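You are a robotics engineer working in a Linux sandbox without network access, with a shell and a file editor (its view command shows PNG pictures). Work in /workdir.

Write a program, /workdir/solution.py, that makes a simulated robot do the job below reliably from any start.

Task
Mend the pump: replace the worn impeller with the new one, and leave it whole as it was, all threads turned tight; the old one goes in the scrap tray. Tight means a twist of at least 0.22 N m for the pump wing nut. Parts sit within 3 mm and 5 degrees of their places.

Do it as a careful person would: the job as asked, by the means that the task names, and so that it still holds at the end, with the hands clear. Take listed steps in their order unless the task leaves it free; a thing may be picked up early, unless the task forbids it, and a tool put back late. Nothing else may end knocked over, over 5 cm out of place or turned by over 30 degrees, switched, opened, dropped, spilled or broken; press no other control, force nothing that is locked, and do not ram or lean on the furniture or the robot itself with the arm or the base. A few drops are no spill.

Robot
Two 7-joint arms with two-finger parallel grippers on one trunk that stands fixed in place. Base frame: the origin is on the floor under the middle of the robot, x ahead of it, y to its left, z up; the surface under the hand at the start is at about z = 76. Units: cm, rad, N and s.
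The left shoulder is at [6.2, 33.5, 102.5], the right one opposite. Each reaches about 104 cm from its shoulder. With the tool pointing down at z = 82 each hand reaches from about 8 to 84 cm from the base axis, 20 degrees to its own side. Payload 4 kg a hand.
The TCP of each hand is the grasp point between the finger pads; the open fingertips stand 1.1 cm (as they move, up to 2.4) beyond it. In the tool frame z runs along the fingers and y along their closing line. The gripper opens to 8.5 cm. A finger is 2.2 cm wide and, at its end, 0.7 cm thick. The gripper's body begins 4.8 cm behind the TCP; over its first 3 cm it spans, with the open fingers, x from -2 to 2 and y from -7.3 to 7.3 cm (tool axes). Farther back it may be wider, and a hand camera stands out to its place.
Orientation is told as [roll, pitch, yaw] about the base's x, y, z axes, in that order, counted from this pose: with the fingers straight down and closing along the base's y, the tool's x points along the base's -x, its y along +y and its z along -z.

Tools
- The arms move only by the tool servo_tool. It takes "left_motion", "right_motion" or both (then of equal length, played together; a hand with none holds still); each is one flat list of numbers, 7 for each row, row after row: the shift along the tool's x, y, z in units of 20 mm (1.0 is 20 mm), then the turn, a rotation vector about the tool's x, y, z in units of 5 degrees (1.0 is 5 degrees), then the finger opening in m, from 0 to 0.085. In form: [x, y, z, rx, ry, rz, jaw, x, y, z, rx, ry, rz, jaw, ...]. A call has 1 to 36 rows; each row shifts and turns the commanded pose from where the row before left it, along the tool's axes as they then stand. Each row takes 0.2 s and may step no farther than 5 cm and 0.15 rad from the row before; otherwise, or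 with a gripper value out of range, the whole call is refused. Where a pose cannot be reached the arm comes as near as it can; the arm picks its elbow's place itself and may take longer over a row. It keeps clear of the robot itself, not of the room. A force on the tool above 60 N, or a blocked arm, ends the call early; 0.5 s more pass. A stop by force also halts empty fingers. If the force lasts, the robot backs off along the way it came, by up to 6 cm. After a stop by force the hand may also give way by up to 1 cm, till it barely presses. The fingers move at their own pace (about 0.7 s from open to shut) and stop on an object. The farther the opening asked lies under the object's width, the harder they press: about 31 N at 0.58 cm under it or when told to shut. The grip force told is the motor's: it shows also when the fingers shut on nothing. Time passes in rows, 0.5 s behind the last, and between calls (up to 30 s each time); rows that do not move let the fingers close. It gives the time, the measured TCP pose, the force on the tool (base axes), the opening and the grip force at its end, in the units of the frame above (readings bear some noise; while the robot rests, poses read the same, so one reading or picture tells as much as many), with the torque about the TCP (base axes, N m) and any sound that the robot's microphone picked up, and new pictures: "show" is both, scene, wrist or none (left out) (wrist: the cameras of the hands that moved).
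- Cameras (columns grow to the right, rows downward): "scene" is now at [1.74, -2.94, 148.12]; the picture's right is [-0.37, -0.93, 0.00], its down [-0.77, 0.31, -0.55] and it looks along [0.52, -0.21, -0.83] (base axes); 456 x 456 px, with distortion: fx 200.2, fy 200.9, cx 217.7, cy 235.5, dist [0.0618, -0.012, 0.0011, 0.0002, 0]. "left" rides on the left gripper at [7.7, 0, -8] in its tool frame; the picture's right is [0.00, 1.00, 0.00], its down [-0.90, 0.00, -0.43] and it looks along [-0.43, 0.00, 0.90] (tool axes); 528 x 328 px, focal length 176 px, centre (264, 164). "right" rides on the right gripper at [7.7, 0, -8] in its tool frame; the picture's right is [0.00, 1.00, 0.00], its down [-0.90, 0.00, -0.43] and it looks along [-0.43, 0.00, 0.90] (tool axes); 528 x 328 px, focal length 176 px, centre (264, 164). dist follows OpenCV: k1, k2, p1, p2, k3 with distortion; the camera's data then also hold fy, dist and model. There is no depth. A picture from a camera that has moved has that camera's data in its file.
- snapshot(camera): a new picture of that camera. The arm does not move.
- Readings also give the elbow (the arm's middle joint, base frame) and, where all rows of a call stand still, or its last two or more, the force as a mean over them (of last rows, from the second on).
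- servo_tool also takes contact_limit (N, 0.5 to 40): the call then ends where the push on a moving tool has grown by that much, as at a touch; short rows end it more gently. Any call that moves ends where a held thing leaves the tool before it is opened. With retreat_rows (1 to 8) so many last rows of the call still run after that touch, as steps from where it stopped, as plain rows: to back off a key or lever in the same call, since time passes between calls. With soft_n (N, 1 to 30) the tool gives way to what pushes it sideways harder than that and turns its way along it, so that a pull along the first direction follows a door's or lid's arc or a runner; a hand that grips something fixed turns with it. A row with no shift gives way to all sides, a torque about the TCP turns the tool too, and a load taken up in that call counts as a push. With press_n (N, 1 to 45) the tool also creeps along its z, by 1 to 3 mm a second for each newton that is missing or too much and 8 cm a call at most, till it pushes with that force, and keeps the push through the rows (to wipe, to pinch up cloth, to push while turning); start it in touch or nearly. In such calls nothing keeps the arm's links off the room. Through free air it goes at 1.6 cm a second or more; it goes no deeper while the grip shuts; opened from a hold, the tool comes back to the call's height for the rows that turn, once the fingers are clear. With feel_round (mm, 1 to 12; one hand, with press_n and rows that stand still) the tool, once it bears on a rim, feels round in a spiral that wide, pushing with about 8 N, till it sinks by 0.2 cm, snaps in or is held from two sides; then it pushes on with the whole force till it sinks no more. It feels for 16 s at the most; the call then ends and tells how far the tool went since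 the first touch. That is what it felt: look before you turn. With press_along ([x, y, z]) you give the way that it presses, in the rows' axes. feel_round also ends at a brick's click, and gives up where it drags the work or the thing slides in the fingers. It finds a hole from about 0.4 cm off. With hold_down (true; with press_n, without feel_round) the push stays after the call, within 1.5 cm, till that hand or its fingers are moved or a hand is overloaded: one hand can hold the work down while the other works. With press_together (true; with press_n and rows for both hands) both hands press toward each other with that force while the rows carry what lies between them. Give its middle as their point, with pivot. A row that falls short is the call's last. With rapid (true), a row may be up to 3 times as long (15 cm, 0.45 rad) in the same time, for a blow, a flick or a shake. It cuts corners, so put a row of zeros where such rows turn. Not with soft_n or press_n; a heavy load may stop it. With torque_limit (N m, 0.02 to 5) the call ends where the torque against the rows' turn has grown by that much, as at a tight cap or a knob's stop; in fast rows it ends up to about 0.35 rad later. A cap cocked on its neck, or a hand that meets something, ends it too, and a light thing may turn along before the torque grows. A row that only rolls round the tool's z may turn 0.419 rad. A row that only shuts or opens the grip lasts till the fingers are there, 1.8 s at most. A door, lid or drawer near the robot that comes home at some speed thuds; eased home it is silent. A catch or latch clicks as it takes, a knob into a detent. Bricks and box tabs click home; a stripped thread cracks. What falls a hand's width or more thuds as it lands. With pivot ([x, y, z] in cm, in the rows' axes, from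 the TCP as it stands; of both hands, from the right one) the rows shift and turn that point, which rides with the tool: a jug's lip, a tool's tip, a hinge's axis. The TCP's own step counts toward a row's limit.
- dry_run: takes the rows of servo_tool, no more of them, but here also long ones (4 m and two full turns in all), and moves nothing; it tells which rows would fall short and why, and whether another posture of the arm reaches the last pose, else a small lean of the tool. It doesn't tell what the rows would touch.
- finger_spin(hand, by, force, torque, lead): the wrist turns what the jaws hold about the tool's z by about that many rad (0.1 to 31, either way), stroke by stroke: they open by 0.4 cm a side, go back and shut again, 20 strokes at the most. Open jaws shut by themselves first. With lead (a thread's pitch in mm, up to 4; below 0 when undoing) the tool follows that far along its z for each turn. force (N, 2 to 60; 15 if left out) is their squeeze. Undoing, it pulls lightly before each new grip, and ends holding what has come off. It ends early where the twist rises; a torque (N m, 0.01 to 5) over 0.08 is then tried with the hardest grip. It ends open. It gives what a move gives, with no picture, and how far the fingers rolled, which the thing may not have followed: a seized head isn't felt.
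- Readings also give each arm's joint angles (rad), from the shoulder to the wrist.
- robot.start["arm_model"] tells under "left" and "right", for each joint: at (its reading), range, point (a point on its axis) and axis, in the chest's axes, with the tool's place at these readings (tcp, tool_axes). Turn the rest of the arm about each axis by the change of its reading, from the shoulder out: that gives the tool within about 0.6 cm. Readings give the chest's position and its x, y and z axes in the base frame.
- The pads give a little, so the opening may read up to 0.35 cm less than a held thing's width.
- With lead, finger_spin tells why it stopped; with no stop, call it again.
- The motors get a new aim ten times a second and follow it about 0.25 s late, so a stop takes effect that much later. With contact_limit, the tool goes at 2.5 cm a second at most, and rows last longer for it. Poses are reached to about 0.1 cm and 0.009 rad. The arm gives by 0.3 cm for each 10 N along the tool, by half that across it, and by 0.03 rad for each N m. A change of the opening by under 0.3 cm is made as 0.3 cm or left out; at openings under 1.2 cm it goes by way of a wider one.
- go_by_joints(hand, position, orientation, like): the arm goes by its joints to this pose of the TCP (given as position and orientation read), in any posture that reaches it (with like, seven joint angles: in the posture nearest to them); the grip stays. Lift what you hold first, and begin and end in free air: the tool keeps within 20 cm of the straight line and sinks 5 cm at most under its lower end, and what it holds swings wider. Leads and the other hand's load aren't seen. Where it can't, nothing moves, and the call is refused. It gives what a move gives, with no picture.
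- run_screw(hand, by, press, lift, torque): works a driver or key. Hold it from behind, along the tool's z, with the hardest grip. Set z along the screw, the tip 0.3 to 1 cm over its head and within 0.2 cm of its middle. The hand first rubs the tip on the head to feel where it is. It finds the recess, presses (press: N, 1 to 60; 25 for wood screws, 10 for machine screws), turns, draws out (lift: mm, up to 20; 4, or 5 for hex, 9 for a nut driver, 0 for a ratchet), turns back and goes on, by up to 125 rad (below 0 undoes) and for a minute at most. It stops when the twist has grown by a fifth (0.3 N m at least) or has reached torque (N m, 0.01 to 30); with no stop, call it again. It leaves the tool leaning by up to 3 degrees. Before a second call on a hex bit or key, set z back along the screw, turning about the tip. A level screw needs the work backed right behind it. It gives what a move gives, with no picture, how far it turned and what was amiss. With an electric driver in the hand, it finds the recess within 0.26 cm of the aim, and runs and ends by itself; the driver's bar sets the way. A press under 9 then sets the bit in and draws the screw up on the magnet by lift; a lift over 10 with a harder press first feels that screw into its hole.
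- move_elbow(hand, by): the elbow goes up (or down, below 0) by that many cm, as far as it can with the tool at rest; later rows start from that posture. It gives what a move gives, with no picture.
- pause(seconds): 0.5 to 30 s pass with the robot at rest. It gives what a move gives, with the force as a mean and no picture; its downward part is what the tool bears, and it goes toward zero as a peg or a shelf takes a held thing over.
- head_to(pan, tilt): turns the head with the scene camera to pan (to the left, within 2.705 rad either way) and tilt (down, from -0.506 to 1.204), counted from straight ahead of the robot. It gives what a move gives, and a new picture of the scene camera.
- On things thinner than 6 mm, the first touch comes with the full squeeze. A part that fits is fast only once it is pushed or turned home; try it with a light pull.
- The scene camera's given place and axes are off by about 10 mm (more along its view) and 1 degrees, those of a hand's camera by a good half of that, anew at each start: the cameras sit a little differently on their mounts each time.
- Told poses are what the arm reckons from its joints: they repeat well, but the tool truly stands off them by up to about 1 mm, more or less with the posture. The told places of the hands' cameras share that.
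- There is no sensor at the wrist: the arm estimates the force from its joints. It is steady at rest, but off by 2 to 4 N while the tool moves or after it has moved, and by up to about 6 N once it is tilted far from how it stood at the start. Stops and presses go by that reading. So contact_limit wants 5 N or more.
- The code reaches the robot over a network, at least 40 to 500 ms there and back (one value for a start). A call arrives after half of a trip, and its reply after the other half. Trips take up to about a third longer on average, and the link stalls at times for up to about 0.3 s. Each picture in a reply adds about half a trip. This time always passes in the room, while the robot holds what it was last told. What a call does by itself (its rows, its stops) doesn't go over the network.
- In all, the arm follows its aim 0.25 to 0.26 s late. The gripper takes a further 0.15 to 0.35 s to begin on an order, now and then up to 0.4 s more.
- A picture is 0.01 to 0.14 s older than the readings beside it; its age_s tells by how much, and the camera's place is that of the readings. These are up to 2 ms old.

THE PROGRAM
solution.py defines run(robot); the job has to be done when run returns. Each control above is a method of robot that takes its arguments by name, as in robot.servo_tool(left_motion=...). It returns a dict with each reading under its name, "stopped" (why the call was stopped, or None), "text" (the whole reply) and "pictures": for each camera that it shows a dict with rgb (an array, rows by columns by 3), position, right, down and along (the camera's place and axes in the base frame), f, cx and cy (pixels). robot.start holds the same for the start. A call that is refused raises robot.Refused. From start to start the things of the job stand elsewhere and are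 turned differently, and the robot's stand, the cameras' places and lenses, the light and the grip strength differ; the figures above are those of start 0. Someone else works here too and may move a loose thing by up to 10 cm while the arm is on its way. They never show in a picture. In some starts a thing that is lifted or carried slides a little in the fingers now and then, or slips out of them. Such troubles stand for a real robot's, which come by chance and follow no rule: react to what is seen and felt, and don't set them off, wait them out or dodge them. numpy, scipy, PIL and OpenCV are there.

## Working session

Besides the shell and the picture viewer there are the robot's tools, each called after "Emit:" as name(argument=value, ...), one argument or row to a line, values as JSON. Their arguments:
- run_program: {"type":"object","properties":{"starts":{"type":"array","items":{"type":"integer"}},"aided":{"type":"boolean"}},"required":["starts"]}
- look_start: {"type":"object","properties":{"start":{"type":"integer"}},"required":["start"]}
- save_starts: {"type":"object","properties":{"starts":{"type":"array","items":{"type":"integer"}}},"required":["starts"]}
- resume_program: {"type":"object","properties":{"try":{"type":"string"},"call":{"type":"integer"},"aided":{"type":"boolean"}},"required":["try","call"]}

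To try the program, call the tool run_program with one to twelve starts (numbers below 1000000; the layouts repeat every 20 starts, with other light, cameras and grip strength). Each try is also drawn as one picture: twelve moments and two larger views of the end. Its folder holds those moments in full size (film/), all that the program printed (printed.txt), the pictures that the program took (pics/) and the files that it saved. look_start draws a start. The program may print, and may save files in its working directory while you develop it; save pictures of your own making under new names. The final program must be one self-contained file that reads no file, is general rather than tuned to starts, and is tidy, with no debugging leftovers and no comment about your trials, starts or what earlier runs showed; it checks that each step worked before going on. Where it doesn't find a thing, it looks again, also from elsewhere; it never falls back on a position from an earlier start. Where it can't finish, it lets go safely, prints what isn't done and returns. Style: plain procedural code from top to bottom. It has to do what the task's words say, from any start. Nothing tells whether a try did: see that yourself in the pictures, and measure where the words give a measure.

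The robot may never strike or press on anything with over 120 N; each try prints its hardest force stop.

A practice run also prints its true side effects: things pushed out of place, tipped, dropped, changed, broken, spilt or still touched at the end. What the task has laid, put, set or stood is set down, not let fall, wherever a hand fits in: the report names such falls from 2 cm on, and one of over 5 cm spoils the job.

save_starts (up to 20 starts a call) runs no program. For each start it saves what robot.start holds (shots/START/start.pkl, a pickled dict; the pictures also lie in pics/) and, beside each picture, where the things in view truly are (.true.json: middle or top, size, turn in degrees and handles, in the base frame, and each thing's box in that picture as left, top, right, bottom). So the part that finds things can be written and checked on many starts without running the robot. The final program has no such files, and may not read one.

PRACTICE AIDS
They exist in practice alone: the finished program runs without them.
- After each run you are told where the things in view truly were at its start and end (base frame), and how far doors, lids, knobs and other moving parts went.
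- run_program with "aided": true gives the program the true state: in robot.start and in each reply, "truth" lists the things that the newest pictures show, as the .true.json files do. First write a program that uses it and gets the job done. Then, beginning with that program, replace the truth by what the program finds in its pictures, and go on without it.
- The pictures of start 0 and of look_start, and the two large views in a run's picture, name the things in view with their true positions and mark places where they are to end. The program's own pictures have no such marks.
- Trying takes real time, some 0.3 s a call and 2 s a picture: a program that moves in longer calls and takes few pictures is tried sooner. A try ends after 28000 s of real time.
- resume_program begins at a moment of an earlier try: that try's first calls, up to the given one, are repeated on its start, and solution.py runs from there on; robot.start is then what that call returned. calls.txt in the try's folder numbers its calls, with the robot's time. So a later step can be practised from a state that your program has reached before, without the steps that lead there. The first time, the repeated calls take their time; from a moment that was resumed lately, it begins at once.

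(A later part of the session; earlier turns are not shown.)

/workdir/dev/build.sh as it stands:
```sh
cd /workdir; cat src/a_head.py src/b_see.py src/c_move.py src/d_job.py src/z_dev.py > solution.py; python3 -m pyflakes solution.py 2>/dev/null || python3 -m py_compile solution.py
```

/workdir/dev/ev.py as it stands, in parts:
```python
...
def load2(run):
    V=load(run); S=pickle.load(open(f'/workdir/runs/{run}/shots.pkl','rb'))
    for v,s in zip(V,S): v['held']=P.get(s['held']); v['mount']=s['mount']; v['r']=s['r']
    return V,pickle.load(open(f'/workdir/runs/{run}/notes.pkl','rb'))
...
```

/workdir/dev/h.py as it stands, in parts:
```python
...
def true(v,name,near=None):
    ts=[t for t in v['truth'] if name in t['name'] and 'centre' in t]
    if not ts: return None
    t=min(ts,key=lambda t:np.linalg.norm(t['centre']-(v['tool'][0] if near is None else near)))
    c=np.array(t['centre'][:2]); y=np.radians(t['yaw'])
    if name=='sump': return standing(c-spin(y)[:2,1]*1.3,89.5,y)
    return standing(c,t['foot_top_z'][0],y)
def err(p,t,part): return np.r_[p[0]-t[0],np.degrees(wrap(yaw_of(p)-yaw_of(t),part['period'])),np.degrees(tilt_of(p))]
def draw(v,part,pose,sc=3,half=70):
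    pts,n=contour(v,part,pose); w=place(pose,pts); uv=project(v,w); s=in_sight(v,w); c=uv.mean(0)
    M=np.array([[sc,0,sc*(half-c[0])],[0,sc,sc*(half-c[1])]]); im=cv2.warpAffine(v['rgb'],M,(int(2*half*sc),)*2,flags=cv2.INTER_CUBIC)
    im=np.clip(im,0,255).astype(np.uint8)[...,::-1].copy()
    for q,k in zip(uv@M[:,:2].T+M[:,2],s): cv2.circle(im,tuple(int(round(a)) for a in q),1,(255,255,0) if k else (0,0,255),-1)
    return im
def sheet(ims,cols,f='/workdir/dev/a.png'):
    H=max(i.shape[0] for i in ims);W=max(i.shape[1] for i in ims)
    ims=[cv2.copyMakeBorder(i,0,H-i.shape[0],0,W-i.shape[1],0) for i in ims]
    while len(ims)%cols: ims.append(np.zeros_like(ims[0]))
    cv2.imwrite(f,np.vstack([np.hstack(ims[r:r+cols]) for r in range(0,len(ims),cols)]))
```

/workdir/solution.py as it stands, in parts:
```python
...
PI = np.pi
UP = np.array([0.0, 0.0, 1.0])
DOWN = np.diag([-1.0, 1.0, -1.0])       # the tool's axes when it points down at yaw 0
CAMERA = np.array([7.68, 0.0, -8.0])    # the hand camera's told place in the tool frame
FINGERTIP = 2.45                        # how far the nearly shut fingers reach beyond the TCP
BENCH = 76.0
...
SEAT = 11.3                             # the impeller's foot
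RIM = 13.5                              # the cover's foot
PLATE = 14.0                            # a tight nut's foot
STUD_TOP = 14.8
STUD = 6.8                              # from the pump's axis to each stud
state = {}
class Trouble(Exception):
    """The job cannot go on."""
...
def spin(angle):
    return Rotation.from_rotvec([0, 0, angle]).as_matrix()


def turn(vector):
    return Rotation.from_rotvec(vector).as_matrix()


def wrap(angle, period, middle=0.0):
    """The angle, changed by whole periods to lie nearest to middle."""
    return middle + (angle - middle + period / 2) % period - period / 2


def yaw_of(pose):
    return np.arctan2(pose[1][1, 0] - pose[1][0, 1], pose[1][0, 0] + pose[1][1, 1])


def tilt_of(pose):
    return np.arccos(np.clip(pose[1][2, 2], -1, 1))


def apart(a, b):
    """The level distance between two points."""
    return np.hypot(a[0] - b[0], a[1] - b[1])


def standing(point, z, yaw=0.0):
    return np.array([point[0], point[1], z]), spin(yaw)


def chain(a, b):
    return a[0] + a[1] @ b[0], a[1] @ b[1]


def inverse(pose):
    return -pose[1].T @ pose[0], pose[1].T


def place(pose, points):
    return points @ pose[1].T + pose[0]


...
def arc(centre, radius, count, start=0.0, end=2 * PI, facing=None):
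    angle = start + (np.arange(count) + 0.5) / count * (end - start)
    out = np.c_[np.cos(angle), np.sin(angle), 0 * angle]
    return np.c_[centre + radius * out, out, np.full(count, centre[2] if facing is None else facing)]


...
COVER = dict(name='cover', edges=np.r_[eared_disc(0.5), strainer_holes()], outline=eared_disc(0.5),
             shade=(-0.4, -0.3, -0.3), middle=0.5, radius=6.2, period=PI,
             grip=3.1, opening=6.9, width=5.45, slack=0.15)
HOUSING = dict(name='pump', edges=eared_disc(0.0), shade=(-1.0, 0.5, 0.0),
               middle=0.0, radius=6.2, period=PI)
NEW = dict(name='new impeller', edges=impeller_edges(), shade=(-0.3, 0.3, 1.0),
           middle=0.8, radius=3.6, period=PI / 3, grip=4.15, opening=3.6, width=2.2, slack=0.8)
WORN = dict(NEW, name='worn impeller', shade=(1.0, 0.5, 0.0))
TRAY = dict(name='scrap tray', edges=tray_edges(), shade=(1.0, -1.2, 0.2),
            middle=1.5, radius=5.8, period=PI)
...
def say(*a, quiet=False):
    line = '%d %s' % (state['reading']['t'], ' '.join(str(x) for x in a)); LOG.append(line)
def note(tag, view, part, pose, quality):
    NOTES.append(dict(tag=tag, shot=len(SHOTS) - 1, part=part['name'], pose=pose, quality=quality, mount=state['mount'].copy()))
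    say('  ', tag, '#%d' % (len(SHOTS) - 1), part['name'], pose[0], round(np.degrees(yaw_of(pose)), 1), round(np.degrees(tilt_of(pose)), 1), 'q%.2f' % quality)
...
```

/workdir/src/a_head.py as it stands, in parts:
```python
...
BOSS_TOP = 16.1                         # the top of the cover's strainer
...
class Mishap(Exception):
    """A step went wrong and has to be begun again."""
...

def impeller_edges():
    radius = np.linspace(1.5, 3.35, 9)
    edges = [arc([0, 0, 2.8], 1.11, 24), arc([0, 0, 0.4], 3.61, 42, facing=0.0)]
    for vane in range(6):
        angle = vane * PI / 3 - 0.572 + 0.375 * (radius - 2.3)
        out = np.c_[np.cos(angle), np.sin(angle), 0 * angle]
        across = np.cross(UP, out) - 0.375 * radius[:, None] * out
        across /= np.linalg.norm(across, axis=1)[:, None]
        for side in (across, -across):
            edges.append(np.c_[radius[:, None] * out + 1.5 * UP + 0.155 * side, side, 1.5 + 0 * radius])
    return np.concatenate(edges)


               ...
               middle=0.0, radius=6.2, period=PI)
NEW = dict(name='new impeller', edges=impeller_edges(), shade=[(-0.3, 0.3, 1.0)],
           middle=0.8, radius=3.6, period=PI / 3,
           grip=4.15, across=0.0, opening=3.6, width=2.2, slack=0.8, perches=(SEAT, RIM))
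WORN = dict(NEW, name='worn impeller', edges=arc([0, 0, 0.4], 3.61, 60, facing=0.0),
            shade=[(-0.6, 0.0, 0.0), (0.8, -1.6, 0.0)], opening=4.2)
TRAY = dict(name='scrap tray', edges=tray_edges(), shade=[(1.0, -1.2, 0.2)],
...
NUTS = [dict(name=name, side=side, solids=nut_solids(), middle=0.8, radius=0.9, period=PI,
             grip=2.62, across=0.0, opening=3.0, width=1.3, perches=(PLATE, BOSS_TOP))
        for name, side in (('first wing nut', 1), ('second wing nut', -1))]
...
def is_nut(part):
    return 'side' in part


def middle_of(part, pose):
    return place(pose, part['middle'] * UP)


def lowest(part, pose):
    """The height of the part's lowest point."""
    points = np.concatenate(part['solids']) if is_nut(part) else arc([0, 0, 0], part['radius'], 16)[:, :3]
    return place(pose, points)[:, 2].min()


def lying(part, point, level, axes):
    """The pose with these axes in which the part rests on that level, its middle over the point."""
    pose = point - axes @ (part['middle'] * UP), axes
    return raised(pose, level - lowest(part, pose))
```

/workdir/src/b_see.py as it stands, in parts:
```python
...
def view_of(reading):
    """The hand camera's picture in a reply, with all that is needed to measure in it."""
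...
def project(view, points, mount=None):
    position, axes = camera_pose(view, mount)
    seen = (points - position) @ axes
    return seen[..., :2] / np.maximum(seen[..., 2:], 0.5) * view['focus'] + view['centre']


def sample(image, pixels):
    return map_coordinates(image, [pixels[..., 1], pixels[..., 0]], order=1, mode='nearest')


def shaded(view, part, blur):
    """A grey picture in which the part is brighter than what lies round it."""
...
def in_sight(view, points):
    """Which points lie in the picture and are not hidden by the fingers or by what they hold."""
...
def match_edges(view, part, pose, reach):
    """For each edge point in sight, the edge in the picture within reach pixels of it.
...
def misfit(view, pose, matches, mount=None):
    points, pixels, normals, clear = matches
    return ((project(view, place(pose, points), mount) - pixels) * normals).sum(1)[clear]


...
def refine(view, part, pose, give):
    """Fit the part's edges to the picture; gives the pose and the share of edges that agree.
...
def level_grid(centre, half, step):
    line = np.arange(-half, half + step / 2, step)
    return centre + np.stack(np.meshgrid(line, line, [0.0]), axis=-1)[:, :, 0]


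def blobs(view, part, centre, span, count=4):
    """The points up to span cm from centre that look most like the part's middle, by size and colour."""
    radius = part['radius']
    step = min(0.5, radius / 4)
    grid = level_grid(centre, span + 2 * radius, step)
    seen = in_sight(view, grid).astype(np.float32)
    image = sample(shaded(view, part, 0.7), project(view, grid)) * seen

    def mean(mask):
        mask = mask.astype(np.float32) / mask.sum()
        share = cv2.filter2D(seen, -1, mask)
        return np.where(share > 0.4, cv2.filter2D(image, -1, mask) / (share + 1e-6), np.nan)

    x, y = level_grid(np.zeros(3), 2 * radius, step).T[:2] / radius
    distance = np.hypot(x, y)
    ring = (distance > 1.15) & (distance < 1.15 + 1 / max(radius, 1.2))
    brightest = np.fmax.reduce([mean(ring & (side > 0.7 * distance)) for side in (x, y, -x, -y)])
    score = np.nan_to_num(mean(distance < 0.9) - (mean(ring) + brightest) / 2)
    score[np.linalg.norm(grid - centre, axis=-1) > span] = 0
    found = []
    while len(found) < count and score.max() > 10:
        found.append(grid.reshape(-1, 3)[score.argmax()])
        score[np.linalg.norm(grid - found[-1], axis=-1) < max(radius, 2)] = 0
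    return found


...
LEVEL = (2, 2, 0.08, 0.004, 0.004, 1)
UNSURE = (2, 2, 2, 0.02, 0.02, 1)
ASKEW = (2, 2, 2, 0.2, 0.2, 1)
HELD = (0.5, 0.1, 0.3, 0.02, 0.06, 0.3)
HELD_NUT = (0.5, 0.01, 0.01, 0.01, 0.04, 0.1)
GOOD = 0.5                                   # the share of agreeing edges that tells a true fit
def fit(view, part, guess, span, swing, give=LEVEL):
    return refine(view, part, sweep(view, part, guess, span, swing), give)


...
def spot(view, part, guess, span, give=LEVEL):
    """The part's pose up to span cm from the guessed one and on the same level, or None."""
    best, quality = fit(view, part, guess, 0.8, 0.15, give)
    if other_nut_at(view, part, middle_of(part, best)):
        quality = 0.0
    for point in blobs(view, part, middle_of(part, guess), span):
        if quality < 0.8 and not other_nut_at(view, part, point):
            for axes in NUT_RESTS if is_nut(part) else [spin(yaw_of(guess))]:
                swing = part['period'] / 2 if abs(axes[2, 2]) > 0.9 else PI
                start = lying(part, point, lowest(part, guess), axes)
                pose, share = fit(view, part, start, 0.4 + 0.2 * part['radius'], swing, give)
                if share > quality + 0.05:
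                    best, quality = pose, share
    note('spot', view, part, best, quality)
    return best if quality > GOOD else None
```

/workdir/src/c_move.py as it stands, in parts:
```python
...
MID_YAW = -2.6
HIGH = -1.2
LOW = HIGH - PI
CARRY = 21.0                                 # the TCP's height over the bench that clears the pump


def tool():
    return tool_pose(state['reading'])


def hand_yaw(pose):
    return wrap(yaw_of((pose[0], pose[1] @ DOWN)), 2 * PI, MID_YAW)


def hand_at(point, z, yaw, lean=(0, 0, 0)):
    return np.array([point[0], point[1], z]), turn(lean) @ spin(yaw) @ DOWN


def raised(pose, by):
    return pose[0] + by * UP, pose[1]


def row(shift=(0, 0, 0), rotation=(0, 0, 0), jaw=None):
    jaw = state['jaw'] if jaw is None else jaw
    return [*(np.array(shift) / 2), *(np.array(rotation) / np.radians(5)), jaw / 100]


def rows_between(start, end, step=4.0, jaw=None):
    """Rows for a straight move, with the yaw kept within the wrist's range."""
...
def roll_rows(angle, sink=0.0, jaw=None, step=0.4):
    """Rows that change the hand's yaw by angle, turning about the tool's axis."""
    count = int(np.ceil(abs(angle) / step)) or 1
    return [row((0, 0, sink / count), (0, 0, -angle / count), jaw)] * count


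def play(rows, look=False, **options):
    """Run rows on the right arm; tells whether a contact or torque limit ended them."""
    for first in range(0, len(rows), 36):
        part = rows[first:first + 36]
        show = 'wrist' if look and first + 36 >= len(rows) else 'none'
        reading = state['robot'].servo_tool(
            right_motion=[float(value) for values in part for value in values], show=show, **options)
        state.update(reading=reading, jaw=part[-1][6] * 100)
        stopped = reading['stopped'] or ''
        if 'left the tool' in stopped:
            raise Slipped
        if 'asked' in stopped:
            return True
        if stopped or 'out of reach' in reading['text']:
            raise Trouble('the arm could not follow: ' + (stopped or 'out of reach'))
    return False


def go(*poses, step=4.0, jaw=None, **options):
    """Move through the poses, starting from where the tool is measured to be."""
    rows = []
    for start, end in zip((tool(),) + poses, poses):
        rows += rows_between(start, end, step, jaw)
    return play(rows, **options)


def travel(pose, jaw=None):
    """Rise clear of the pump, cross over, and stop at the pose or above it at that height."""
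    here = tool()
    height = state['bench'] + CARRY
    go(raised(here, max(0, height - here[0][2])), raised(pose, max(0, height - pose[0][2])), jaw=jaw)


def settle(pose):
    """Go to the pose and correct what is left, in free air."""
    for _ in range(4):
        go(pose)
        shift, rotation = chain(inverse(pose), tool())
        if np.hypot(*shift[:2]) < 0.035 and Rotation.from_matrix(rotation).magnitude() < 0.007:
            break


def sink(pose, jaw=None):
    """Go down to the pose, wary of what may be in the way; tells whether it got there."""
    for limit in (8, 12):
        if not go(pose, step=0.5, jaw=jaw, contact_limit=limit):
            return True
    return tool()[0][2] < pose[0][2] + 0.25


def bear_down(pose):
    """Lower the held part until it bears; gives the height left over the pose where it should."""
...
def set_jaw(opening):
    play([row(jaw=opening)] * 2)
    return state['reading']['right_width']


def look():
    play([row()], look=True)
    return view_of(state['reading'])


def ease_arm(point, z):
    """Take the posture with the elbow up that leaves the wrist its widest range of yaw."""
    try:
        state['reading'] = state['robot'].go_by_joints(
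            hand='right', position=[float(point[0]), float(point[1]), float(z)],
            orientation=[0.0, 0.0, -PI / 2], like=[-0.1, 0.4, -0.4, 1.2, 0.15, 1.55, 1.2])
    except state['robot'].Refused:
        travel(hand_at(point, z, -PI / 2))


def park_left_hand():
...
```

```bash
cd /workdir; python3 - <<'E'
p='/workdir/src/b_see.py'; s=open(p).read()
s=s.replace("span, count=4):","span, count=6):").replace("0.4 + 0.2 * part['radius'], swing","0.4 + 0.4 * part['radius'], swing")
open(p,'w').write(s)

p='/workdir/src/c_move.py'; s=open(p).read()
s=s.replace('''CARRY = 21.0                                 # the TCP's height over the bench that clears the pump
''','''CARRY = BENCH + 21.0                         # the TCP's height that clears the pump
FAR = 61.0                                   # beyond this x the upright hand gets near the wall's fittings
''')
s=s.replace('''    return wrap(yaw_of((pose[0], pose[1] @ DOWN)), 2 * PI, MID_YAW)
''','''    axes = pose[1] @ DOWN
    return wrap(np.arctan2(axes[1, 0] - axes[0, 1], axes[0, 0] + axes[1, 1]), 2 * PI, MID_YAW)
''')
s=s.replace('''def raised(pose, by):
    return pose[0] + by * UP, pose[1]
''','''def pitched(yaw, pitch):
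    """The tool's axes when it is swung about its closing line; a positive pitch lifts the camera."""
    return spin(yaw) @ turn([0, pitch, 0]) @ DOWN


def backed(hand, by):
    return hand[0] - by * hand[1][:, 2], hand[1]
''')
s=s.replace('''        if 'left the tool' in stopped:
            raise Slipped
        if 'asked' in stopped:
            return True
        if stopped or 'out of reach' in reading['text']:
            raise Trouble('the arm could not follow: ' + (stopped or 'out of reach'))
''','''        if 'asked' in stopped:
            return True
        if stopped or 'out of reach' in reading['text']:
            raise Mishap(stopped or 'a pose was out of reach')
''')
a=s.index('def travel'); b=s.index('def settle')
s=s[:a]+'''def travel(pose, jaw=None):
    """Rise clear of the pump, cross over, and stop at the pose or above it at that height."""
    start, end = (raised(way, max(0, CARRY - way[0][2])) for way in (tool(), pose))
    route = [start, end]
    for way in (start, end):
        if way[0][0] > FAR + 1:
            route.insert(-1, (np.r_[FAR, way[0][1:]], way[1]))
    go(*route, jaw=jaw)


'''+s[b:]
s=s.replace('''def ease_arm(point, z):
''','''def ease_arm(point):
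''').replace("position=[float(point[0]), float(point[1]), float(z)],","position=[float(value) for value in point],").replace("travel(hand_at(point, z, -PI / 2))","travel(hand_at(point, point[2], -PI / 2))")
open(p,'w').write(s.rstrip()+'\n\n\n')
E
cat > src/d_job.py <<'E'
# ---------------------------------------------------------------- finding things

def look_down(point, z, yaw):
    """A view of the point from above; with a part in the hand, from beside it."""
    if state['held']:
        point = point - spin(yaw) @ DOWN @ [CAMERA[0] + 1, 0, 0]
    travel(hand_at([min(point[0], FAR), point[1]], z, yaw))
    return look()


def find(part, guess, yaw, z=CARRY + 1):
    """The part's pose on the guess's level: it is looked for round the guess, then all over the bench."""
    lookouts = [(guess[0], z, yaw, 13), (guess[0], z + 10, -PI / 2, 18)]
    for side in (-PI / 2, -3 * PI / 2):
        for y in sorted((-48, -30, -12, 6), key=lambda y: abs(y - guess[0][1])):
            lookouts.append((np.array([51, y, guess[0][2]]), z + 6, side, 26))
    for point, z, yaw, span in lookouts:
        give = LEVEL if state['calibrated'] else UNSURE
        pose = spot(look_down(point, z, yaw), part, (point, guess[1]), span, give)
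        if pose:
            return pose
    raise Trouble(f"the {part['name']} is nowhere to be seen")


def on_pump(height, along=0.0):
    """The pose at that height over the bench, so far along the line of the studs."""
    return chain(state['pump'], (np.array([along, 0, height]), np.eye(3)))


def pump_yaw(side=0):
    """The hand's yaw across the line of the studs, or with the camera over the stud on that side."""
    return wrap(yaw_of(state['pump']) + PI / 2, PI, -PI) + side * PI / 2


def find_pump(top, yaw, z=CARRY + 1):
    """Measure anew where the pump stands, by its top: the cover or the open housing."""
    for _ in range(3):
        guess = on_pump(RIM)
        pose = find(top, guess, yaw, z)
        state['pump'] = standing(pose[0], BENCH, wrap(yaw_of(pose), PI, yaw_of(guess)))
        if apart(pose[0], guess[0]) < 1.5:
            break
    return view_of(state['reading'])


def fit_mount(sightings, cover):
    """The camera's true seat on the hand and the cover's pose that best explain all views."""
    def errors(values):
        pose = standing(values[6:], values[8], values[9])
        return np.concatenate([misfit(view, pose, matches, values[:6]) for view, matches in sightings]
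                              + [values[:6] / [0.5, 0.5, 1.2, 0.015, 0.015, 0.015],
                                 [(values[8] - BENCH - RIM) / 0.02]])

    result = least_squares(errors, np.r_[state['mount'], cover[0], yaw_of(cover)], loss='soft_l1', f_scale=0.3)
    values = result.x
    return values[:6], standing(values[6:], values[8], values[9]), np.median(abs(result.fun))


def calibrate():
    """Find the pump, and learn from several views of its cover how the camera truly sits."""
    cover = standing([50, -22], BENCH + RIM)
    for _ in range(4):
        state['mount'] = np.zeros(6)
        for z in (CARRY + 11, CARRY + 5):
            seen = find(COVER, cover, -PI / 2, z)
            cover = standing(seen[0], BENCH + RIM, wrap(yaw_of(seen), PI, -PI / 2))
        sightings = []
        for x, y, z, yaw, lean in ((0, 0, 5, -PI / 2, 0), (-3, 3, 0, -0.3, 0), (3, 3, 0, -PI / 2, 0),
                                   (-4, -3, 0, -PI, 0), (0, -2, 1, -PI, 0.3), (0, 2, 1, -PI, -0.3),
                                   (-3, -3, 0, -3 * PI / 2, 0)):
            travel(hand_at(cover[0] + [x, y, 0], CARRY + z, yaw, (lean, 0, 0)))
            view = look()
            pose, quality = fit(view, COVER, cover, 1.2, 0.1, UNSURE)
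            note('cal', view, COVER, pose, quality)
            if quality > GOOD:
                sightings.append((view, match_edges(view, COVER, pose, 1.5)))
                state['mount'], cover, error = fit_mount(sightings, cover)
        if len(sightings) >= 5 and error < 0.35:
            state.update(calibrated=True, pump=standing(cover[0], BENCH, yaw_of(cover)))
            say('mount', state['mount'], error, len(sightings))
            return
    raise Trouble('the pump could not be measured')


def survey():
    """Note where all things are, and map where the bench round the pump is bare."""
    at = state['at']
    at.update({nut['name']: on_pump(PLATE, nut['side'] * STUD) for nut in NUTS})
    at.update({COVER['name']: on_pump(RIM), WORN['name']: on_pump(SEAT)})
    view = look_down(state['pump'][0] + [3, 0, 0], CARRY + 12, -0.1)
    grid = level_grid(state['pump'][0], 45, 0.5)
    red, green, blue = (sample(view['rgb'][..., k], project(view, grid)) + 1 for k in range(3))
    wood = (red > 1.05 * green) & (red < 1.65 * green) & (green > 1.2 * blue) & in_sight(view, grid)
    wood = cv2.medianBlur(wood.astype(np.uint8), 5)
    state['bare'] = grid, 0.5 * cv2.distanceTransform(wood, cv2.DIST_L2, 5)
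    for part in (TRAY, NEW):
        at[part['name']] = spot(view, part, state['pump'], 32) or find(part, state['pump'], -PI / 2)


def free_place(part):
    """A bare place for the part, near the pump and within easy reach."""
    grid, clearance = state['bare']
    for other in (*NUTS, COVER, NEW, WORN, TRAY):
        if other is not part:
            distance = np.linalg.norm((grid - state['at'][other['name']][0])[..., :2], axis=-1)
            clearance = np.minimum(clearance, distance - other['radius'] - 1)
    offset = (grid - state['pump'][0])[..., :2]
    distance = np.linalg.norm(offset, axis=-1)
    faults = [part['radius'] + 4 - clearance, 15 + part['radius'] - distance, grid[..., 0] - (FAR - 4),
              np.linalg.norm(grid[..., :2] - SHOULDER, axis=-1) - 63]
    cost = distance + 0.5 * abs(offset[..., 0] + 2) + 20 * np.maximum(0, faults).sum(0)
    return grid.reshape(-1, 3)[cost.argmin()]


def avoid(point):
    grid, clearance = state['bare']
    state['bare'] = grid, np.minimum(clearance, np.linalg.norm(grid - point, axis=-1))


def locate(part):
    """Where the part now lies, on the pump or on the bench; gives the pose and how well it is known."""
    guess = state['at'][part['name']]
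    if apart(guess[0], state['pump'][0]) < 14 and guess[0][2] > BENCH + SEAT - 1:
        view = look_down(state['pump'][0], CARRY + 1, pump_yaw())
        for height in part['perches']:
            pose = spot(view, part, on_pump(height), 6.8, LEVEL if is_nut(part) else ASKEW)
            if pose and abs(pose[0][2] - BENCH - height) < 2.5:
                return pose
    outward = guess[0] - state['pump'][0]
    yaw = np.clip(wrap(np.arctan2(outward[1], outward[0]) - PI, 2 * PI, MID_YAW), -4.8, -0.3)
    return find(part, lying(part, guess[0], BENCH, spin(yaw_of(guess))), yaw)


# ---------------------------------------------------------------- handling parts
# A hold is the pose of the held part in the tool's frame.

SHOULDER = np.array([6.2, -33.5])
# The hand as balls in the tool's frame: x, y, z and radius.
HAND = np.array([[0, 4.5, -5, 2.2], [0, -4.5, -5, 2.2], [0, 0, -10, 4.0], [0, 0, -15, 4.5],
                 [7.7, 0, -9, 3.0], [0, 0, -23, 6.0]])


def awkwardness(hand):
    """How far the hand would cut into the room round the pump and at the back of the bench."""
    balls = place(hand, HAND[:, :3])
    x, y, z = place(inverse(state['pump']), balls).T
    from_pump = np.hypot(np.maximum(0, np.hypot(x, y) - 9), np.maximum(0, z - BOSS_TOP))
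    from_back = 0.8 * (FAR + 3 + 0.7 * z - balls[:, 0])
    return np.maximum(0, HAND[:, 3] - np.array([from_pump, from_back])).sum() + 0.1 * abs(hand_yaw(hand) - MID_YAW)


def righting_pitch(hold):
    """The pitch, as far as the bench allows it, at which the held part is upright."""
    return np.clip(np.arctan2(hold[1][0, 2], -hold[1][2, 2]), -0.52, 1.1)


def plan_grip(part, pose):
    """The hand's pose for taking the part, and whether that is the plain, square grip.

    The hand leans where the pump or the wall is in its way, and for a nut that has tipped over:
    that is taken by its wing tips, so that a swing of the hand stands it up again.
    """
    tipped = is_nut(part) and tilt_of(pose) > 0.5
    frame = standing(place(pose, 1.3 * UP), lowest(part, pose) - 0.15, yaw_of(pose)) if tipped else pose
    step = PI / 6 if is_nut(part) else part['period']
    options = []
    for angle in part['across'] + np.arange(0, 2 * PI - 0.01, step):
        for pitch in (0.0, -0.25, 0.25, -0.52, 0.52):
            axes = pitched(angle, pitch)
            tip = np.array([-1.4 * pitch, 0, FINGERTIP])
            height = part['grip'] - FINGERTIP + (1.1 - abs(tip[0])) * abs(np.sin(pitch))
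            hand = chain(frame, (height * UP - axes @ tip, axes))
            hold = chain(inverse(hand), pose)
            left_over = tilt_of(chain((hand[0], pitched(0, righting_pitch(hold))), hold))
            crooked = abs(np.cos(angle) if tipped else np.sin(angle)) if is_nut(part) else 0.0
            cost = awkwardness(hand) + 2 * crooked + (3 * left_over if tipped else 3 * abs(pitch))
            if -5.1 < hand_yaw(hand) < 0.05:
                options.append((cost, hand, not tipped and pitch == 0 and crooked < 0.1))
    return min(options, key=lambda option: option[0])[1:]


def check_grip(part):
    if not part['width'] - 0.3 < state['reading']['right_width'] < part['width'] + 0.6:
        raise Mishap(f"the {part['name']} is not in the fingers")


def see_hold(part, hold):
    """Measure anew how the part sits in the fingers."""
    view = look()
    check_grip(part)
    pose, quality = refine(view, part, chain(view['tool'], hold), HELD_NUT) if is_nut(part) else fit(
        view, part, chain(view['tool'], hold), 1.0, 0.25, HELD)
    note('held', view, part, pose, quality)
    return chain(inverse(view['tool']), pose) if quality > 0.35 else hold


def let_go(part, hold):
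    """Open the fingers and rise straight off the part."""
    state['at'][part['name']] = chain(tool(), hold)
    state['held'] = None
    set_jaw(max(part['opening'], state['reading']['right_width'] + 1.4))
    go(raised(tool(), 4))


def approach(part):
    """Bring the open hand round the part, following it if it has moved; gives the hold and its kind."""
    pose = locate(part)
    hand, plain = plan_grip(part, pose)
    for _ in range(4):
        opening = part['opening'] if plain else max(part['opening'], 5.0)
        travel(backed(hand, (CARRY - hand[0][2]) / -hand[1][2, 2]), opening)
        if not sink(backed(hand, 4)):
            break
        on_level = is_nut(part) or pose[0][2] < BENCH + 1
        pose = spot(look(), part, pose, 3, LEVEL if on_level else ASKEW)
        if not pose:
            break
        state['at'][part['name']] = pose
        before = hand
        hand, plain = plan_grip(part, pose)
        shift, rotation = chain(inverse(before), hand)
        if np.linalg.norm(shift) < 2 and Rotation.from_matrix(rotation).magnitude() < 0.3:
            settle(backed(hand, 4))
            if sink(hand, max(opening, part['opening'] if plain else 5.0)) or not plain:
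                return chain(inverse(tool()), pose), plain
            break
        go(backed(tool(), 10))
    raise Mishap(f"the {part['name']} is not where it was seen")


def fetch(part):
    """Pick the part up from wherever it lies, in the plain grip; gives the hold."""
    for _ in range(5):
        hold, plain = approach(part)
        if set_jaw(0) < 0.25:
            raise Mishap(f"the fingers missed the {part['name']}")
        if plain:
            check_grip(part)
            hold = hold[0] * [1, 0, 1], hold[1]
        state.update(held=part, hold=hold)
        go(backed(tool(), 4 if plain else 14), step=1)
        if plain:
            return see_hold(part, hold)
        park(part, hold)
    raise Trouble(f"the {part['name']} cannot be taken upright")


def resting_hand(part, hold, axes, point, level):
    """The hand's pose with these axes that sets the held part down on that level over the point."""
    pose = chain((np.zeros(3), axes), hold)
    corners = np.array([[-1.1, 0, FINGERTIP], [1.1, 0, FINGERTIP]]) @ axes[2]
    return np.r_[(point - pose[0])[:2], level - min(lowest(part, pose), *corners)], axes


def park(part, hold):
    """Stand the held part on a bare place of the bench."""
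    for _ in range(4):
        point = free_place(part)
        hand = min((resting_hand(part, hold, pitched(yaw, righting_pitch(hold)), point, BENCH)
                    for yaw in (-0.05, -PI / 2, -PI, -3 * PI / 2)), key=awkwardness)
        travel(hand)
        if sink(raised(hand, 2)) and bear_down(hand) < 1.3:
            let_go(part, hold)
            return
        avoid(point)
    raise Trouble(f"there is no room for the {part['name']}")


def hand_for(part, hold, target, yaw):
    """The hand's pose, near this yaw, that puts the held part at the target."""
    hand = chain(target, inverse(hold))
    more = wrap(hand_yaw(hand), part['period'], yaw) - hand_yaw(hand)
    return chain((target[0], spin(more) @ target[1]), inverse(hold))


def seat(part, hold, height, hover):
    """Lower the held part onto the pump until it sits at that height, and let go of it."""
    nudges = [(0, 0, 0), (0, 0, 0), (1, 0, 0), (-1, 0, 0), (0, 1, 0), (0, -1, 0), (0, 0, 1), (0, 0, -1)]
    for attempt, (x, y, angle) in enumerate(nudges):
        if attempt % 2 == 0:
            find_pump(HOUSING, pump_yaw(), CARRY + 3)
        target = chain(on_pump(height), standing([0.12 * x, 0.12 * y], 0, 0.1 * angle * part['slack']))
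        if attempt % 2 == 0:
            travel(hand_for(part, hold, target, pump_yaw()))
        go(raised(hand_for(part, hold, target, pump_yaw()), hover), step=2)
        hold = see_hold(part, hold)
        hand = hand_for(part, hold, target, pump_yaw())
        settle(raised(hand, hover))
        gap = bear_down(hand)
        say('seat', part['name'], attempt, round(gap, 2))
        if gap < 0.6:
            let_go(part, hold)
            return
        go(raised(tool(), hover - gap), step=1)
    raise Mishap(f"the {part['name']} does not go into its place")


def sits(part, height, top):
    """Whether the part is seen to sit squarely at that height on the pump."""
    view = find_pump(top, pump_yaw())
    pose, quality = fit(view, part, on_pump(height), 0.3, 0.15, (1, 1, 1, 0.05, 0.05, 1))
    note('sits', view, part, pose, quality)
    shift, rotation = chain(inverse(on_pump(height)), pose)
    return quality > GOOD and np.linalg.norm(shift) < 0.3 and Rotation.from_matrix(rotation).magnitude() < 0.06


def free_hand():
    """Empty the hand, rise, and bring the arm back into its easy posture."""
    part = state['held']
    if part and state['reading']['right_width'] > 0.25:
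        go(raised(tool(), 2), step=1)
        park(part, state['hold'])
    elif part:
        state['at'][part['name']] = standing(tool()[0], tool()[0][2])
        state['held'] = None
    set_jaw(max(state['jaw'], state['reading']['right_width'] + 1.4, CLEAR) if state['jaw'] < 7 else state['jaw'])
    if tool()[0][2] < CARRY - 1:
        go(backed(tool(), 6))
    travel(tool())
    ease_arm(state['pump'][0] + [-5, -5, 28])


def until_done(step, *arguments):
    """Repeat a step until it has worked."""
    for _ in range(10):
        try:
            free_hand()
            if step(*arguments):
                return
        except Mishap as mishap:
            say('MISHAP', step.__name__, str(mishap)[:70], state['reading']['right_position'], state['reading']['right_width'])
            pass
    raise Trouble('a step failed again and again')


# ---------------------------------------------------------------- the nuts

CLEAR = 4.4                                  # the opening that passes round a nut's wings
TWIST = 0.42                                 # N m read at the wrist: safely above the 0.22 asked for


def nut_on_stud(nut):
    """Look at the nut's stud; gives the yaw of the wings on it, or None if it is bare."""
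    view = find_pump(COVER, pump_yaw(nut['side']))
    guess = on_pump(PLATE + 0.2, nut['side'] * STUD)
    hub = place(guess, arc([0, 0, 0.85], 0.55, 24)[:, :3])
    brass = np.median(sample(shaded(view, nut, 0.5), project(view, hub)))
    pose, quality = fit(view, nut, guess, 0.2, PI / 2, (0.1, 0.1, 0.4, 0.004, 0.004, 1))
    note('nut on', view, nut, pose, quality)
    say('brass', brass)
    return yaw_of(pose) if brass > 20 else None


def comes_free():
    """Pull lightly on the nut in the fingers: a nut on its thread does not follow."""
    start = tool()
    for pull, least in ((0.25, 0.1), (0.3, 0.36)):
        play([row((0, 0, -pull)), row(), row()])
        say(' pull', round(tool()[0][2] - start[0][2], 2), state['reading']['right_force'][2], quiet=True)
        if tool()[0][2] - start[0][2] < least:
            return False
    return True


def unscrew(nut, wings):
    """Turn the nut off its stud, half a turn a stroke, and lift it; gives the hold."""
    stud = on_pump(PLATE, nut['side'] * STUD)[0]
    yaw = wrap(wings, PI, HIGH - PI / 2 - 0.7)
    travel(hand_at(stud, stud[2], yaw), CLEAR)
    if not sink(hand_at(stud, stud[2] + 2.7, yaw)):
        raise Mishap('something is in the way of the nut')
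    for stroke in range(24):
        grip = hand_at(stud, stud[2] + 2.7 + min(0.4, 0.04 * stroke), yaw)
        play(rows_between(tool(), grip) + [row(jaw=0)] * 2 + roll_rows(HIGH - yaw, -0.05, jaw=0))
        check_grip(nut)
        if stroke >= 8 and comes_free():
            say('free after', stroke + 1)
            state.update(held=nut, hold=(np.array([0, 0, 2.55]), DOWN))
            go(raised(tool(), 3), step=1)
            return state['hold']
        play([row(jaw=CLEAR)] * 2 + roll_rows(-PI, jaw=CLEAR))
        yaw = LOW
    raise Mishap('the nut does not come off')


def start_nut(nut, hold):
    """Set the held nut on its stud and turn it until its thread has caught."""
    nudges = [(0, 0), (0, 0), (1, 0), (-1, 0), (0, 1), (0, -1)]
    for attempt, nudge in enumerate(nudges):
        if attempt % 2 == 0:
            find_pump(COVER, pump_yaw())
        stud = on_pump(STUD_TOP - 0.2, nut['side'] * STUD)[0] + 0.12 * np.r_[nudge, 0]
        axes = pitched(-0.5, 0)
        if attempt % 2 == 0:
            travel((stud - axes @ hold[0], axes))
        go(raised((stud - axes @ hold[0], axes), 1.2), step=2)
        hold = see_hold(nut, hold)
        axes = pitched(-0.5, righting_pitch(hold))
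        hand = stud - axes @ hold[0], axes
        settle(raised(hand, 1.2))
        gap = bear_down(hand)
        see_hold(nut, hold)  # DEV
        say('start', attempt, round(gap, 2), hold[0])
        if gap > 0.45:
            hold = hold[0] + [0, 0, gap - 0.2], hold[1]
        elif gap > -0.35:
            state['at'][nut['name']] = stud, np.eye(3)
            state['held'] = None
            count = int(np.ceil((hand_yaw(tool()) - LOW) / 0.14))
            rotation = tool()[1].T @ UP * (LOW - hand_yaw(tool())) / count
            play([row(rotation=rotation)] * count, press_n=4, pivot=[float(value) for value in hold[0]])
            check_grip(nut)
            play([row((0, 0, -0.12))])
            if not comes_free():
                return
            state['held'] = nut
        go(raised(tool(), 1.5), step=1)
    raise Mishap('the nut does not catch its thread')


def twist():
    play([row()] * 3)
    return state['reading']['right_wrist_torque'][2]


def turn_down(idle):
    """Turn the gripped nut to the end of the stroke, slowly once it bears; tells whether it got tight."""
    while True:
        felt = twist() - idle
        left = hand_yaw(tool()) - LOW
        say('  felt', round(felt, 2), state['reading']['right_width'], round(left, 2))
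        if felt >= TWIST or left < 0.06:
            return felt >= TWIST
        if felt > 0.22 or state['reading']['right_width'] > 1.4:
            play(roll_rows(-min(left, 0.1)))
        else:
            play(roll_rows(-left, 0.05 * left / PI, step=0.2), torque_limit=0.35)


def tighten(nut, wings):
    """Run the nut down, half a turn a stroke, until the wrist feels it tight."""
    stud = on_pump(PLATE, nut['side'] * STUD)[0]
    yaw = wrap(wings, PI, LOW + PI / 2 + 0.6)
    for stroke in range(24):
        play([row(jaw=CLEAR)] * 2 + roll_rows(yaw - hand_yaw(tool()), jaw=CLEAR))
        if not sink(hand_at(stud, stud[2] + 2.75, yaw)):
            raise Mishap('something is in the way of the nut')
        idle = twist()
        set_jaw(0)
        check_grip(nut)
        if turn_down(idle):
            loaded = state['reading']['right_wrist_torque'][2]
            set_jaw(CLEAR)
            say('  open', stroke, loaded, twist())
            if loaded - twist() > TWIST - 0.1:
                go(raised(tool(), 4))
                return
        yaw = wrap(hand_yaw(tool()), PI, LOW + PI / 2 + 0.6)
    raise Mishap('the nut does not get tight')


# ---------------------------------------------------------------- the job

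def take_off_nut(nut):
    wings = nut_on_stud(nut)
    if wings is not None:
        park(nut, unscrew(nut, wings))
    else:
        park(nut, fetch(nut))
    return True


def take_off_cover():
    park(COVER, fetch(COVER))
    return True


def find_tray():
    state['at'][TRAY['name']] = find(TRAY, state['at'][TRAY['name']], -PI / 2)
    return state['at'][TRAY['name']]


def scrap_worn_impeller():
    tray = find_tray()
    hold = fetch(WORN)
    for _ in range(4):
        lean = turn([0, -np.clip((tray[0][0] - FAR) / 30, 0, 0.35), 0])
        hand = min((resting_hand(WORN, hold, lean @ pitched(yaw, 0), tray[0], BENCH + 0.4)
                    for yaw in (-0.05, -PI / 2, -PI, -3 * PI / 2)), key=awkwardness)
        travel(hand)
        if sink(raised(hand, 4)):
            view = look()
            seen, quality = fit(view, TRAY, tray, 1.5, 0.1)
            note('tray', view, TRAY, seen, quality)
            if quality > 0.4 and apart(seen[0], tray[0]) < 1.2 and bear_down(hand) < 1.3:
                let_go(WORN, hold)
                tray = find_tray()
                pose = spot(view_of(state['reading']), WORN, raised(tray, 0.4), 3)
                return pose is not None and all(abs(chain(inverse(tray), pose)[0][:2]) < (3.0, 1.8))
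        tray = find_tray()
    raise Mishap('the worn impeller could not be set down in the tray')


def put_in_new_impeller():
    seat(NEW, fetch(NEW), SEAT, 2.8)
    return sits(NEW, SEAT, HOUSING)


def put_on_cover():
    seat(COVER, fetch(COVER), RIM, 1.9)
    return sits(COVER, RIM, COVER)


def put_on_nut(nut):
    wings = nut_on_stud(nut)
    if wings is None:
        start_nut(nut, fetch(nut))
        wings = hand_yaw(tool())
    else:
        travel(hand_at(on_pump(0, nut['side'] * STUD)[0], CARRY, -PI / 2), CLEAR)
    tighten(nut, wings)
    return nut_on_stud(nut) is not None


def run(robot):
    state.update(robot=robot, reading=robot.start, jaw=8.5, held=None, calibrated=False, at={})
    steps = [(take_off_nut, NUTS[0]), (take_off_nut, NUTS[1]), (take_off_cover,), (scrap_worn_impeller,),
             (put_in_new_impeller,), (put_on_cover,), (put_on_nut, NUTS[0]), (put_on_nut, NUTS[1])]
    try:
        park_left_hand()
        ease_arm([46, -26, 112])
        calibrate()
        survey()
        while steps:
            until_done(*steps[0])
            steps.pop(0)
        free_hand()
        print('The pump is mended.')
    except (Trouble, Mishap) as trouble:
        print(f'Stopped: {trouble}. Not done:', ', '.join(step[0].__name__.replace('_', ' ') for step in steps))
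E
bash dev/build.sh; wc -l solution.py
```

```text
1152 solution.py
```

```bash
cd /workdir; python3 - <<'E'
p='/workdir/src/d_job.py'; s=open(p).read()
def rep(a,b):
    global s
    assert s.count(a)==1,(s.count(a),a); s=s.replace(a,b)
rep("return wrap(yaw_of(state['pump']) + PI / 2, PI, -PI) + side * PI / 2","return np.clip(yaw_of(state['pump']) - (1 + side) * PI / 2, -5.0, 0.0)")
rep("set_jaw(max(state['jaw'], state['reading']['right_width'] + 1.4, CLEAR) if state['jaw'] < 7 else state['jaw'])","set_jaw(np.clip(state['reading']['right_width'] + 1.4, CLEAR, 8.5))")
rep("""        if stroke >= 8 and comes_free():""","""        state['strokes'][nut['name']] += 1
        if state['strokes'][nut['name']] > 8 and comes_free():""")
rep("calibrated=False, at={})","calibrated=False, at={},\n                 strokes={nut['name']: 0 for nut in NUTS})")
a=s.index('def twist'); b=s.index('# ---------------------------------------------------------------- the job')
s=s[:a]+'''def twist():
    return state['reading']['right_wrist_torque'][2]


def turn_down(idle):
    """Turn the gripped nut to the end of the stroke, slowly once it bears; tells whether it got tight."""
    for _ in range(40):
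        left = hand_yaw(tool()) - LOW
        if twist() - idle > 0.22 or state['reading']['right_width'] > 1.4:
            play(roll_rows(-min(left, 0.1)) + [row()] * 2)
        else:
            play(roll_rows(-left, 0.05 * left / PI, step=0.2), torque_limit=0.35)
        say('  felt', round(twist() - idle, 2), state['reading']['right_width'], round(hand_yaw(tool()) - LOW, 2))
        if twist() - idle >= TWIST or hand_yaw(tool()) < LOW + 0.06:
            break
    return twist() - idle >= TWIST


def tighten(nut, wings):
    """Run the nut down, half a turn a stroke, until the wrist feels it tight."""
    stud = on_pump(PLATE, nut['side'] * STUD)[0]
    for stroke in range(24):
        yaw = wrap(wings, PI, LOW + PI / 2 + 0.6)
        play([row(jaw=CLEAR)] * 2 + roll_rows(yaw - hand_yaw(tool()), jaw=CLEAR))
        if not sink(hand_at(stud, stud[2] + 2.75, yaw)):
            raise Mishap('something is in the way of the nut')
        idle = twist()
        set_jaw(0)
        check_grip(nut)
        if turn_down(idle):
            loaded = twist()
            set_jaw(CLEAR)
            say('  open', stroke, loaded, twist())
            if loaded - twist() > TWIST - 0.1:
                go(raised(tool(), 4))
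                return
        wings = hand_yaw(tool())
    raise Mishap('the nut does not get tight')


'''+s[b:]
rep("""', '.join(step[0].__name__.replace('_', ' ') for step in steps))
""","""', '.join(step[0].__name__.replace('_', ' ') for step in steps))
        try:
            free_hand()
        except (Trouble, Mishap):
            print('The hand could not be brought clear.')
""")
open(p,'w').write(s)
E
cat > dev/t7.py <<'E'
exec(open('/workdir/dev/ev.py').read().split("if __name__")[0])
ims=[]
for run in ('0','2','7','11'):
    V,N=load2('014_start'+run)
    for k,v in enumerate(V):
        t=true(v,'worn'); pump=true(v,'sump'); cov=true(v,'cover')
        if t is None or v['held'] or v['tool'][0][2]<85: continue
        if t[0][2]>80 and (cov is None or cov[0][2]>80): continue
        state['mount']=v['mount']
        if not in_sight(v,middle_of(WORN,t)[None])[0] or apart(t[0],v['tool'][0])>22: continue
        g=(t[0]+[.3,-.2,0],t[1])
        out=[]
        for give in (LEVEL,ASKEW):
            p,q=fit(v,WORN,g,.8,.15,give); e=err(p,t,WORN); out+=[e[[0,1,2,4]],round(q,2)]
        print(run,k,t[0],*out)
        if t[0][2]>80: ims.append(draw(v,WORN,p,2,50))
sheet(ims,4)
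E
python3 dev/t7.py
```

```text
2 23 [ 53.  -27.5  87.3] [0.29 0.66 0.   0.02] 0.33 [0.31 0.53 0.28 4.11] 0.33
2 28 [ 54.2 -48.6  76.4] [-0.02  0.09 -0.    0.01] 0.75 [ 0.03  0.07 -0.1   0.65] 0.78
2 34 [ 54.2 -48.6  76.4] [0.06 0.12 0.   0.03] 0.87 [ 0.05  0.1  -0.02  1.5 ] 0.87
2 48 [ 54.2 -48.6  76.4] [0.06 0.13 0.   0.07] 0.9 [ 0.05  0.1  -0.05  1.99] 0.9
2 57 [ 54.2 -48.6  76.4] [0.08 0.14 0.   0.02] 0.88 [ 0.08  0.13 -0.01  1.1 ] 0.87
7 23 [ 53.1 -17.6  87.3] [ 0.27  0.8  -0.    0.  ] 0.3 [0.48 0.67 0.46 5.27] 0.45
7 43 [ 54.8 -39.6  76.4] [ 0.19 -0.01  0.    0.04] 0.72 [ 0.24 -0.01 -0.13  2.24] 0.73
11 22 [ 53.  -17.5  87.3] [ 0.19  0.69 -0.    0.01] 0.28 [0.41 0.59 0.48 6.2 ] 0.33
11 30 [ 61.8 -35.3  76. ] [ 0.1   0.19 -0.    0.03] 0.88 [ 0.1   0.15 -0.05  0.37] 0.92
11 31 [ 61.8 -35.3  76. ] [ 0.1   0.18 -0.    0.02] 0.87 [ 0.11  0.13 -0.06  0.37] 0.88
11 32 [ 61.8 -35.3  76. ] [ 0.08  0.14 -0.    0.01] 0.9 [ 0.09  0.09 -0.1   0.92] 0.98
11 33 [ 61.8 -35.3  76. ] [ 0.1   0.16 -0.    0.04] 0.93 [ 0.12  0.1  -0.12  0.54] 0.92
11 34 [ 61.8 -35.3  76. ] [0.1  0.16 0.   0.06] 0.92 [ 0.1   0.1  -0.11  0.83] 0.93
```

View /workdir/dev/a.png

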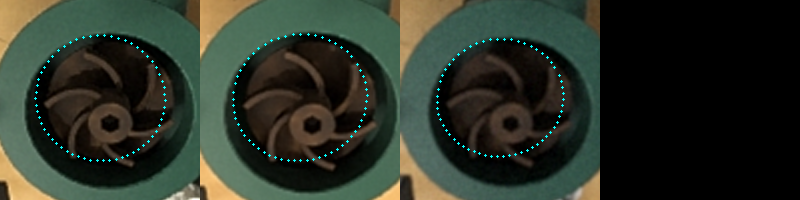

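```bash
cd /workdir; python3 - <<'E'
p='/workdir/src/a_head.py'; s=open(p).read()
def rep(a,b):
    global s
    assert s.count(a)==1,(s.count(a),a); s=s.replace(a,b)
rep("""    edges = [arc([0, 0, 2.8], 1.11, 24), arc([0, 0, 0.4], 3.61, 42, facing=0.0)]
""","""    edges = [arc([0, 0, 2.8], 1.11, 24), disc]
""")
rep("def impeller_edges():","def impeller_edges(disc):")
rep("edges=impeller_edges(), shade=[(-0.3, 0.3, 1.0)],","edges=impeller_edges(arc([0, 0, 0.4], 3.61, 42, facing=0.0)),\n           shade=[(-0.3, 0.3, 1.0)],")
rep("""edges=arc([0, 0, 0.4], 3.61, 60, facing=0.0),
            shade=[(-0.6, 0.0, 0.0), (0.8, -1.6, 0.0)], opening=4.2)""","""edges=impeller_edges(arc([0, 0, 0.3], 3.61, 42) * [1, 1, 1, -1, -1, 1, 1]),
            shade=[(1.4, 0.3, 0.0)], blob=[(-0.6, 0.0, 0.0), (0.8, -1.6, 0.0)], opening=4.2)""")
open(p,'w').write(s)
p='/workdir/src/b_see.py'; s=open(p).read()
rep("image = sample(shaded(view, part, 0.7), project(view, grid)) * seen","image = shaded(view, dict(part, shade=part['blob']) if 'blob' in part else part, 0.7)\n    image = sample(image, project(view, grid)) * seen")
open(p,'w').write(s)
E
sed -i 's/p,q=fit(v,WORN,g,.8,.15,give)/p,q=fit(v,WORN,(g[0]+[.5,.5,0],spin(.3)@g[1]),1.8,PI\/6,give)/' dev/t7.py; python3 dev/t7.py
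```

```text
2 23 [ 53.  -27.5  87.3] [ 0.04 -0.02  0.01  0.02] 0.74 [0.79 0.01 1.67 2.1 ] 0.6
2 28 [ 54.2 -48.6  76.4] [-0.02  0.1   0.01  0.05] 0.77 [-0.    0.09  0.    0.65] 0.78
2 34 [ 54.2 -48.6  76.4] [0.05 0.14 0.02 0.04] 0.71 [0.17 0.45 0.45 0.91] 0.73
2 48 [ 54.2 -48.6  76.4] [0.05 0.15 0.01 0.05] 0.72 [0.14 0.36 0.31 0.86] 0.73
2 57 [ 54.2 -48.6  76.4] [0.06 0.16 0.01 0.03] 0.81 [0.13 0.35 0.28 0.4 ] 0.81
7 23 [ 53.1 -17.6  87.3] [0.06 0.12 0.01 0.01] 0.74 [0.85 0.24 1.95 2.9 ] 0.6
7 43 [ 54.8 -39.6  76.4] [0.17 0.03 0.   0.01] 0.78 [0.17 0.02 0.01 0.5 ] 0.78
11 22 [ 53.  -17.5  87.3] [0.04 0.01 0.02 0.02] 0.72 [0.77 0.11 1.82 2.46] 0.62
11 30 [ 61.8 -35.3  76. ] [0.1  0.19 0.   0.01] 0.72 [ 0.09  0.17 -0.02  0.41] 0.72
11 31 [ 61.8 -35.3  76. ] [0.1  0.17 0.   0.01] 0.75 [0.09 0.17 0.01 0.56] 0.75
11 32 [ 61.8 -35.3  76. ] [0.08 0.14 0.   0.02] 0.73 [0.07 0.15 0.02 0.44] 0.74
11 33 [ 61.8 -35.3  76. ] [0.1  0.18 0.   0.03] 0.73 [0.09 0.17 0.01 0.43] 0.73
11 34 [ 61.8 -35.3  76. ] [0.08 0.16 0.   0.01] 0.74 [0.07 0.17 0.02 0.28] 0.74
```

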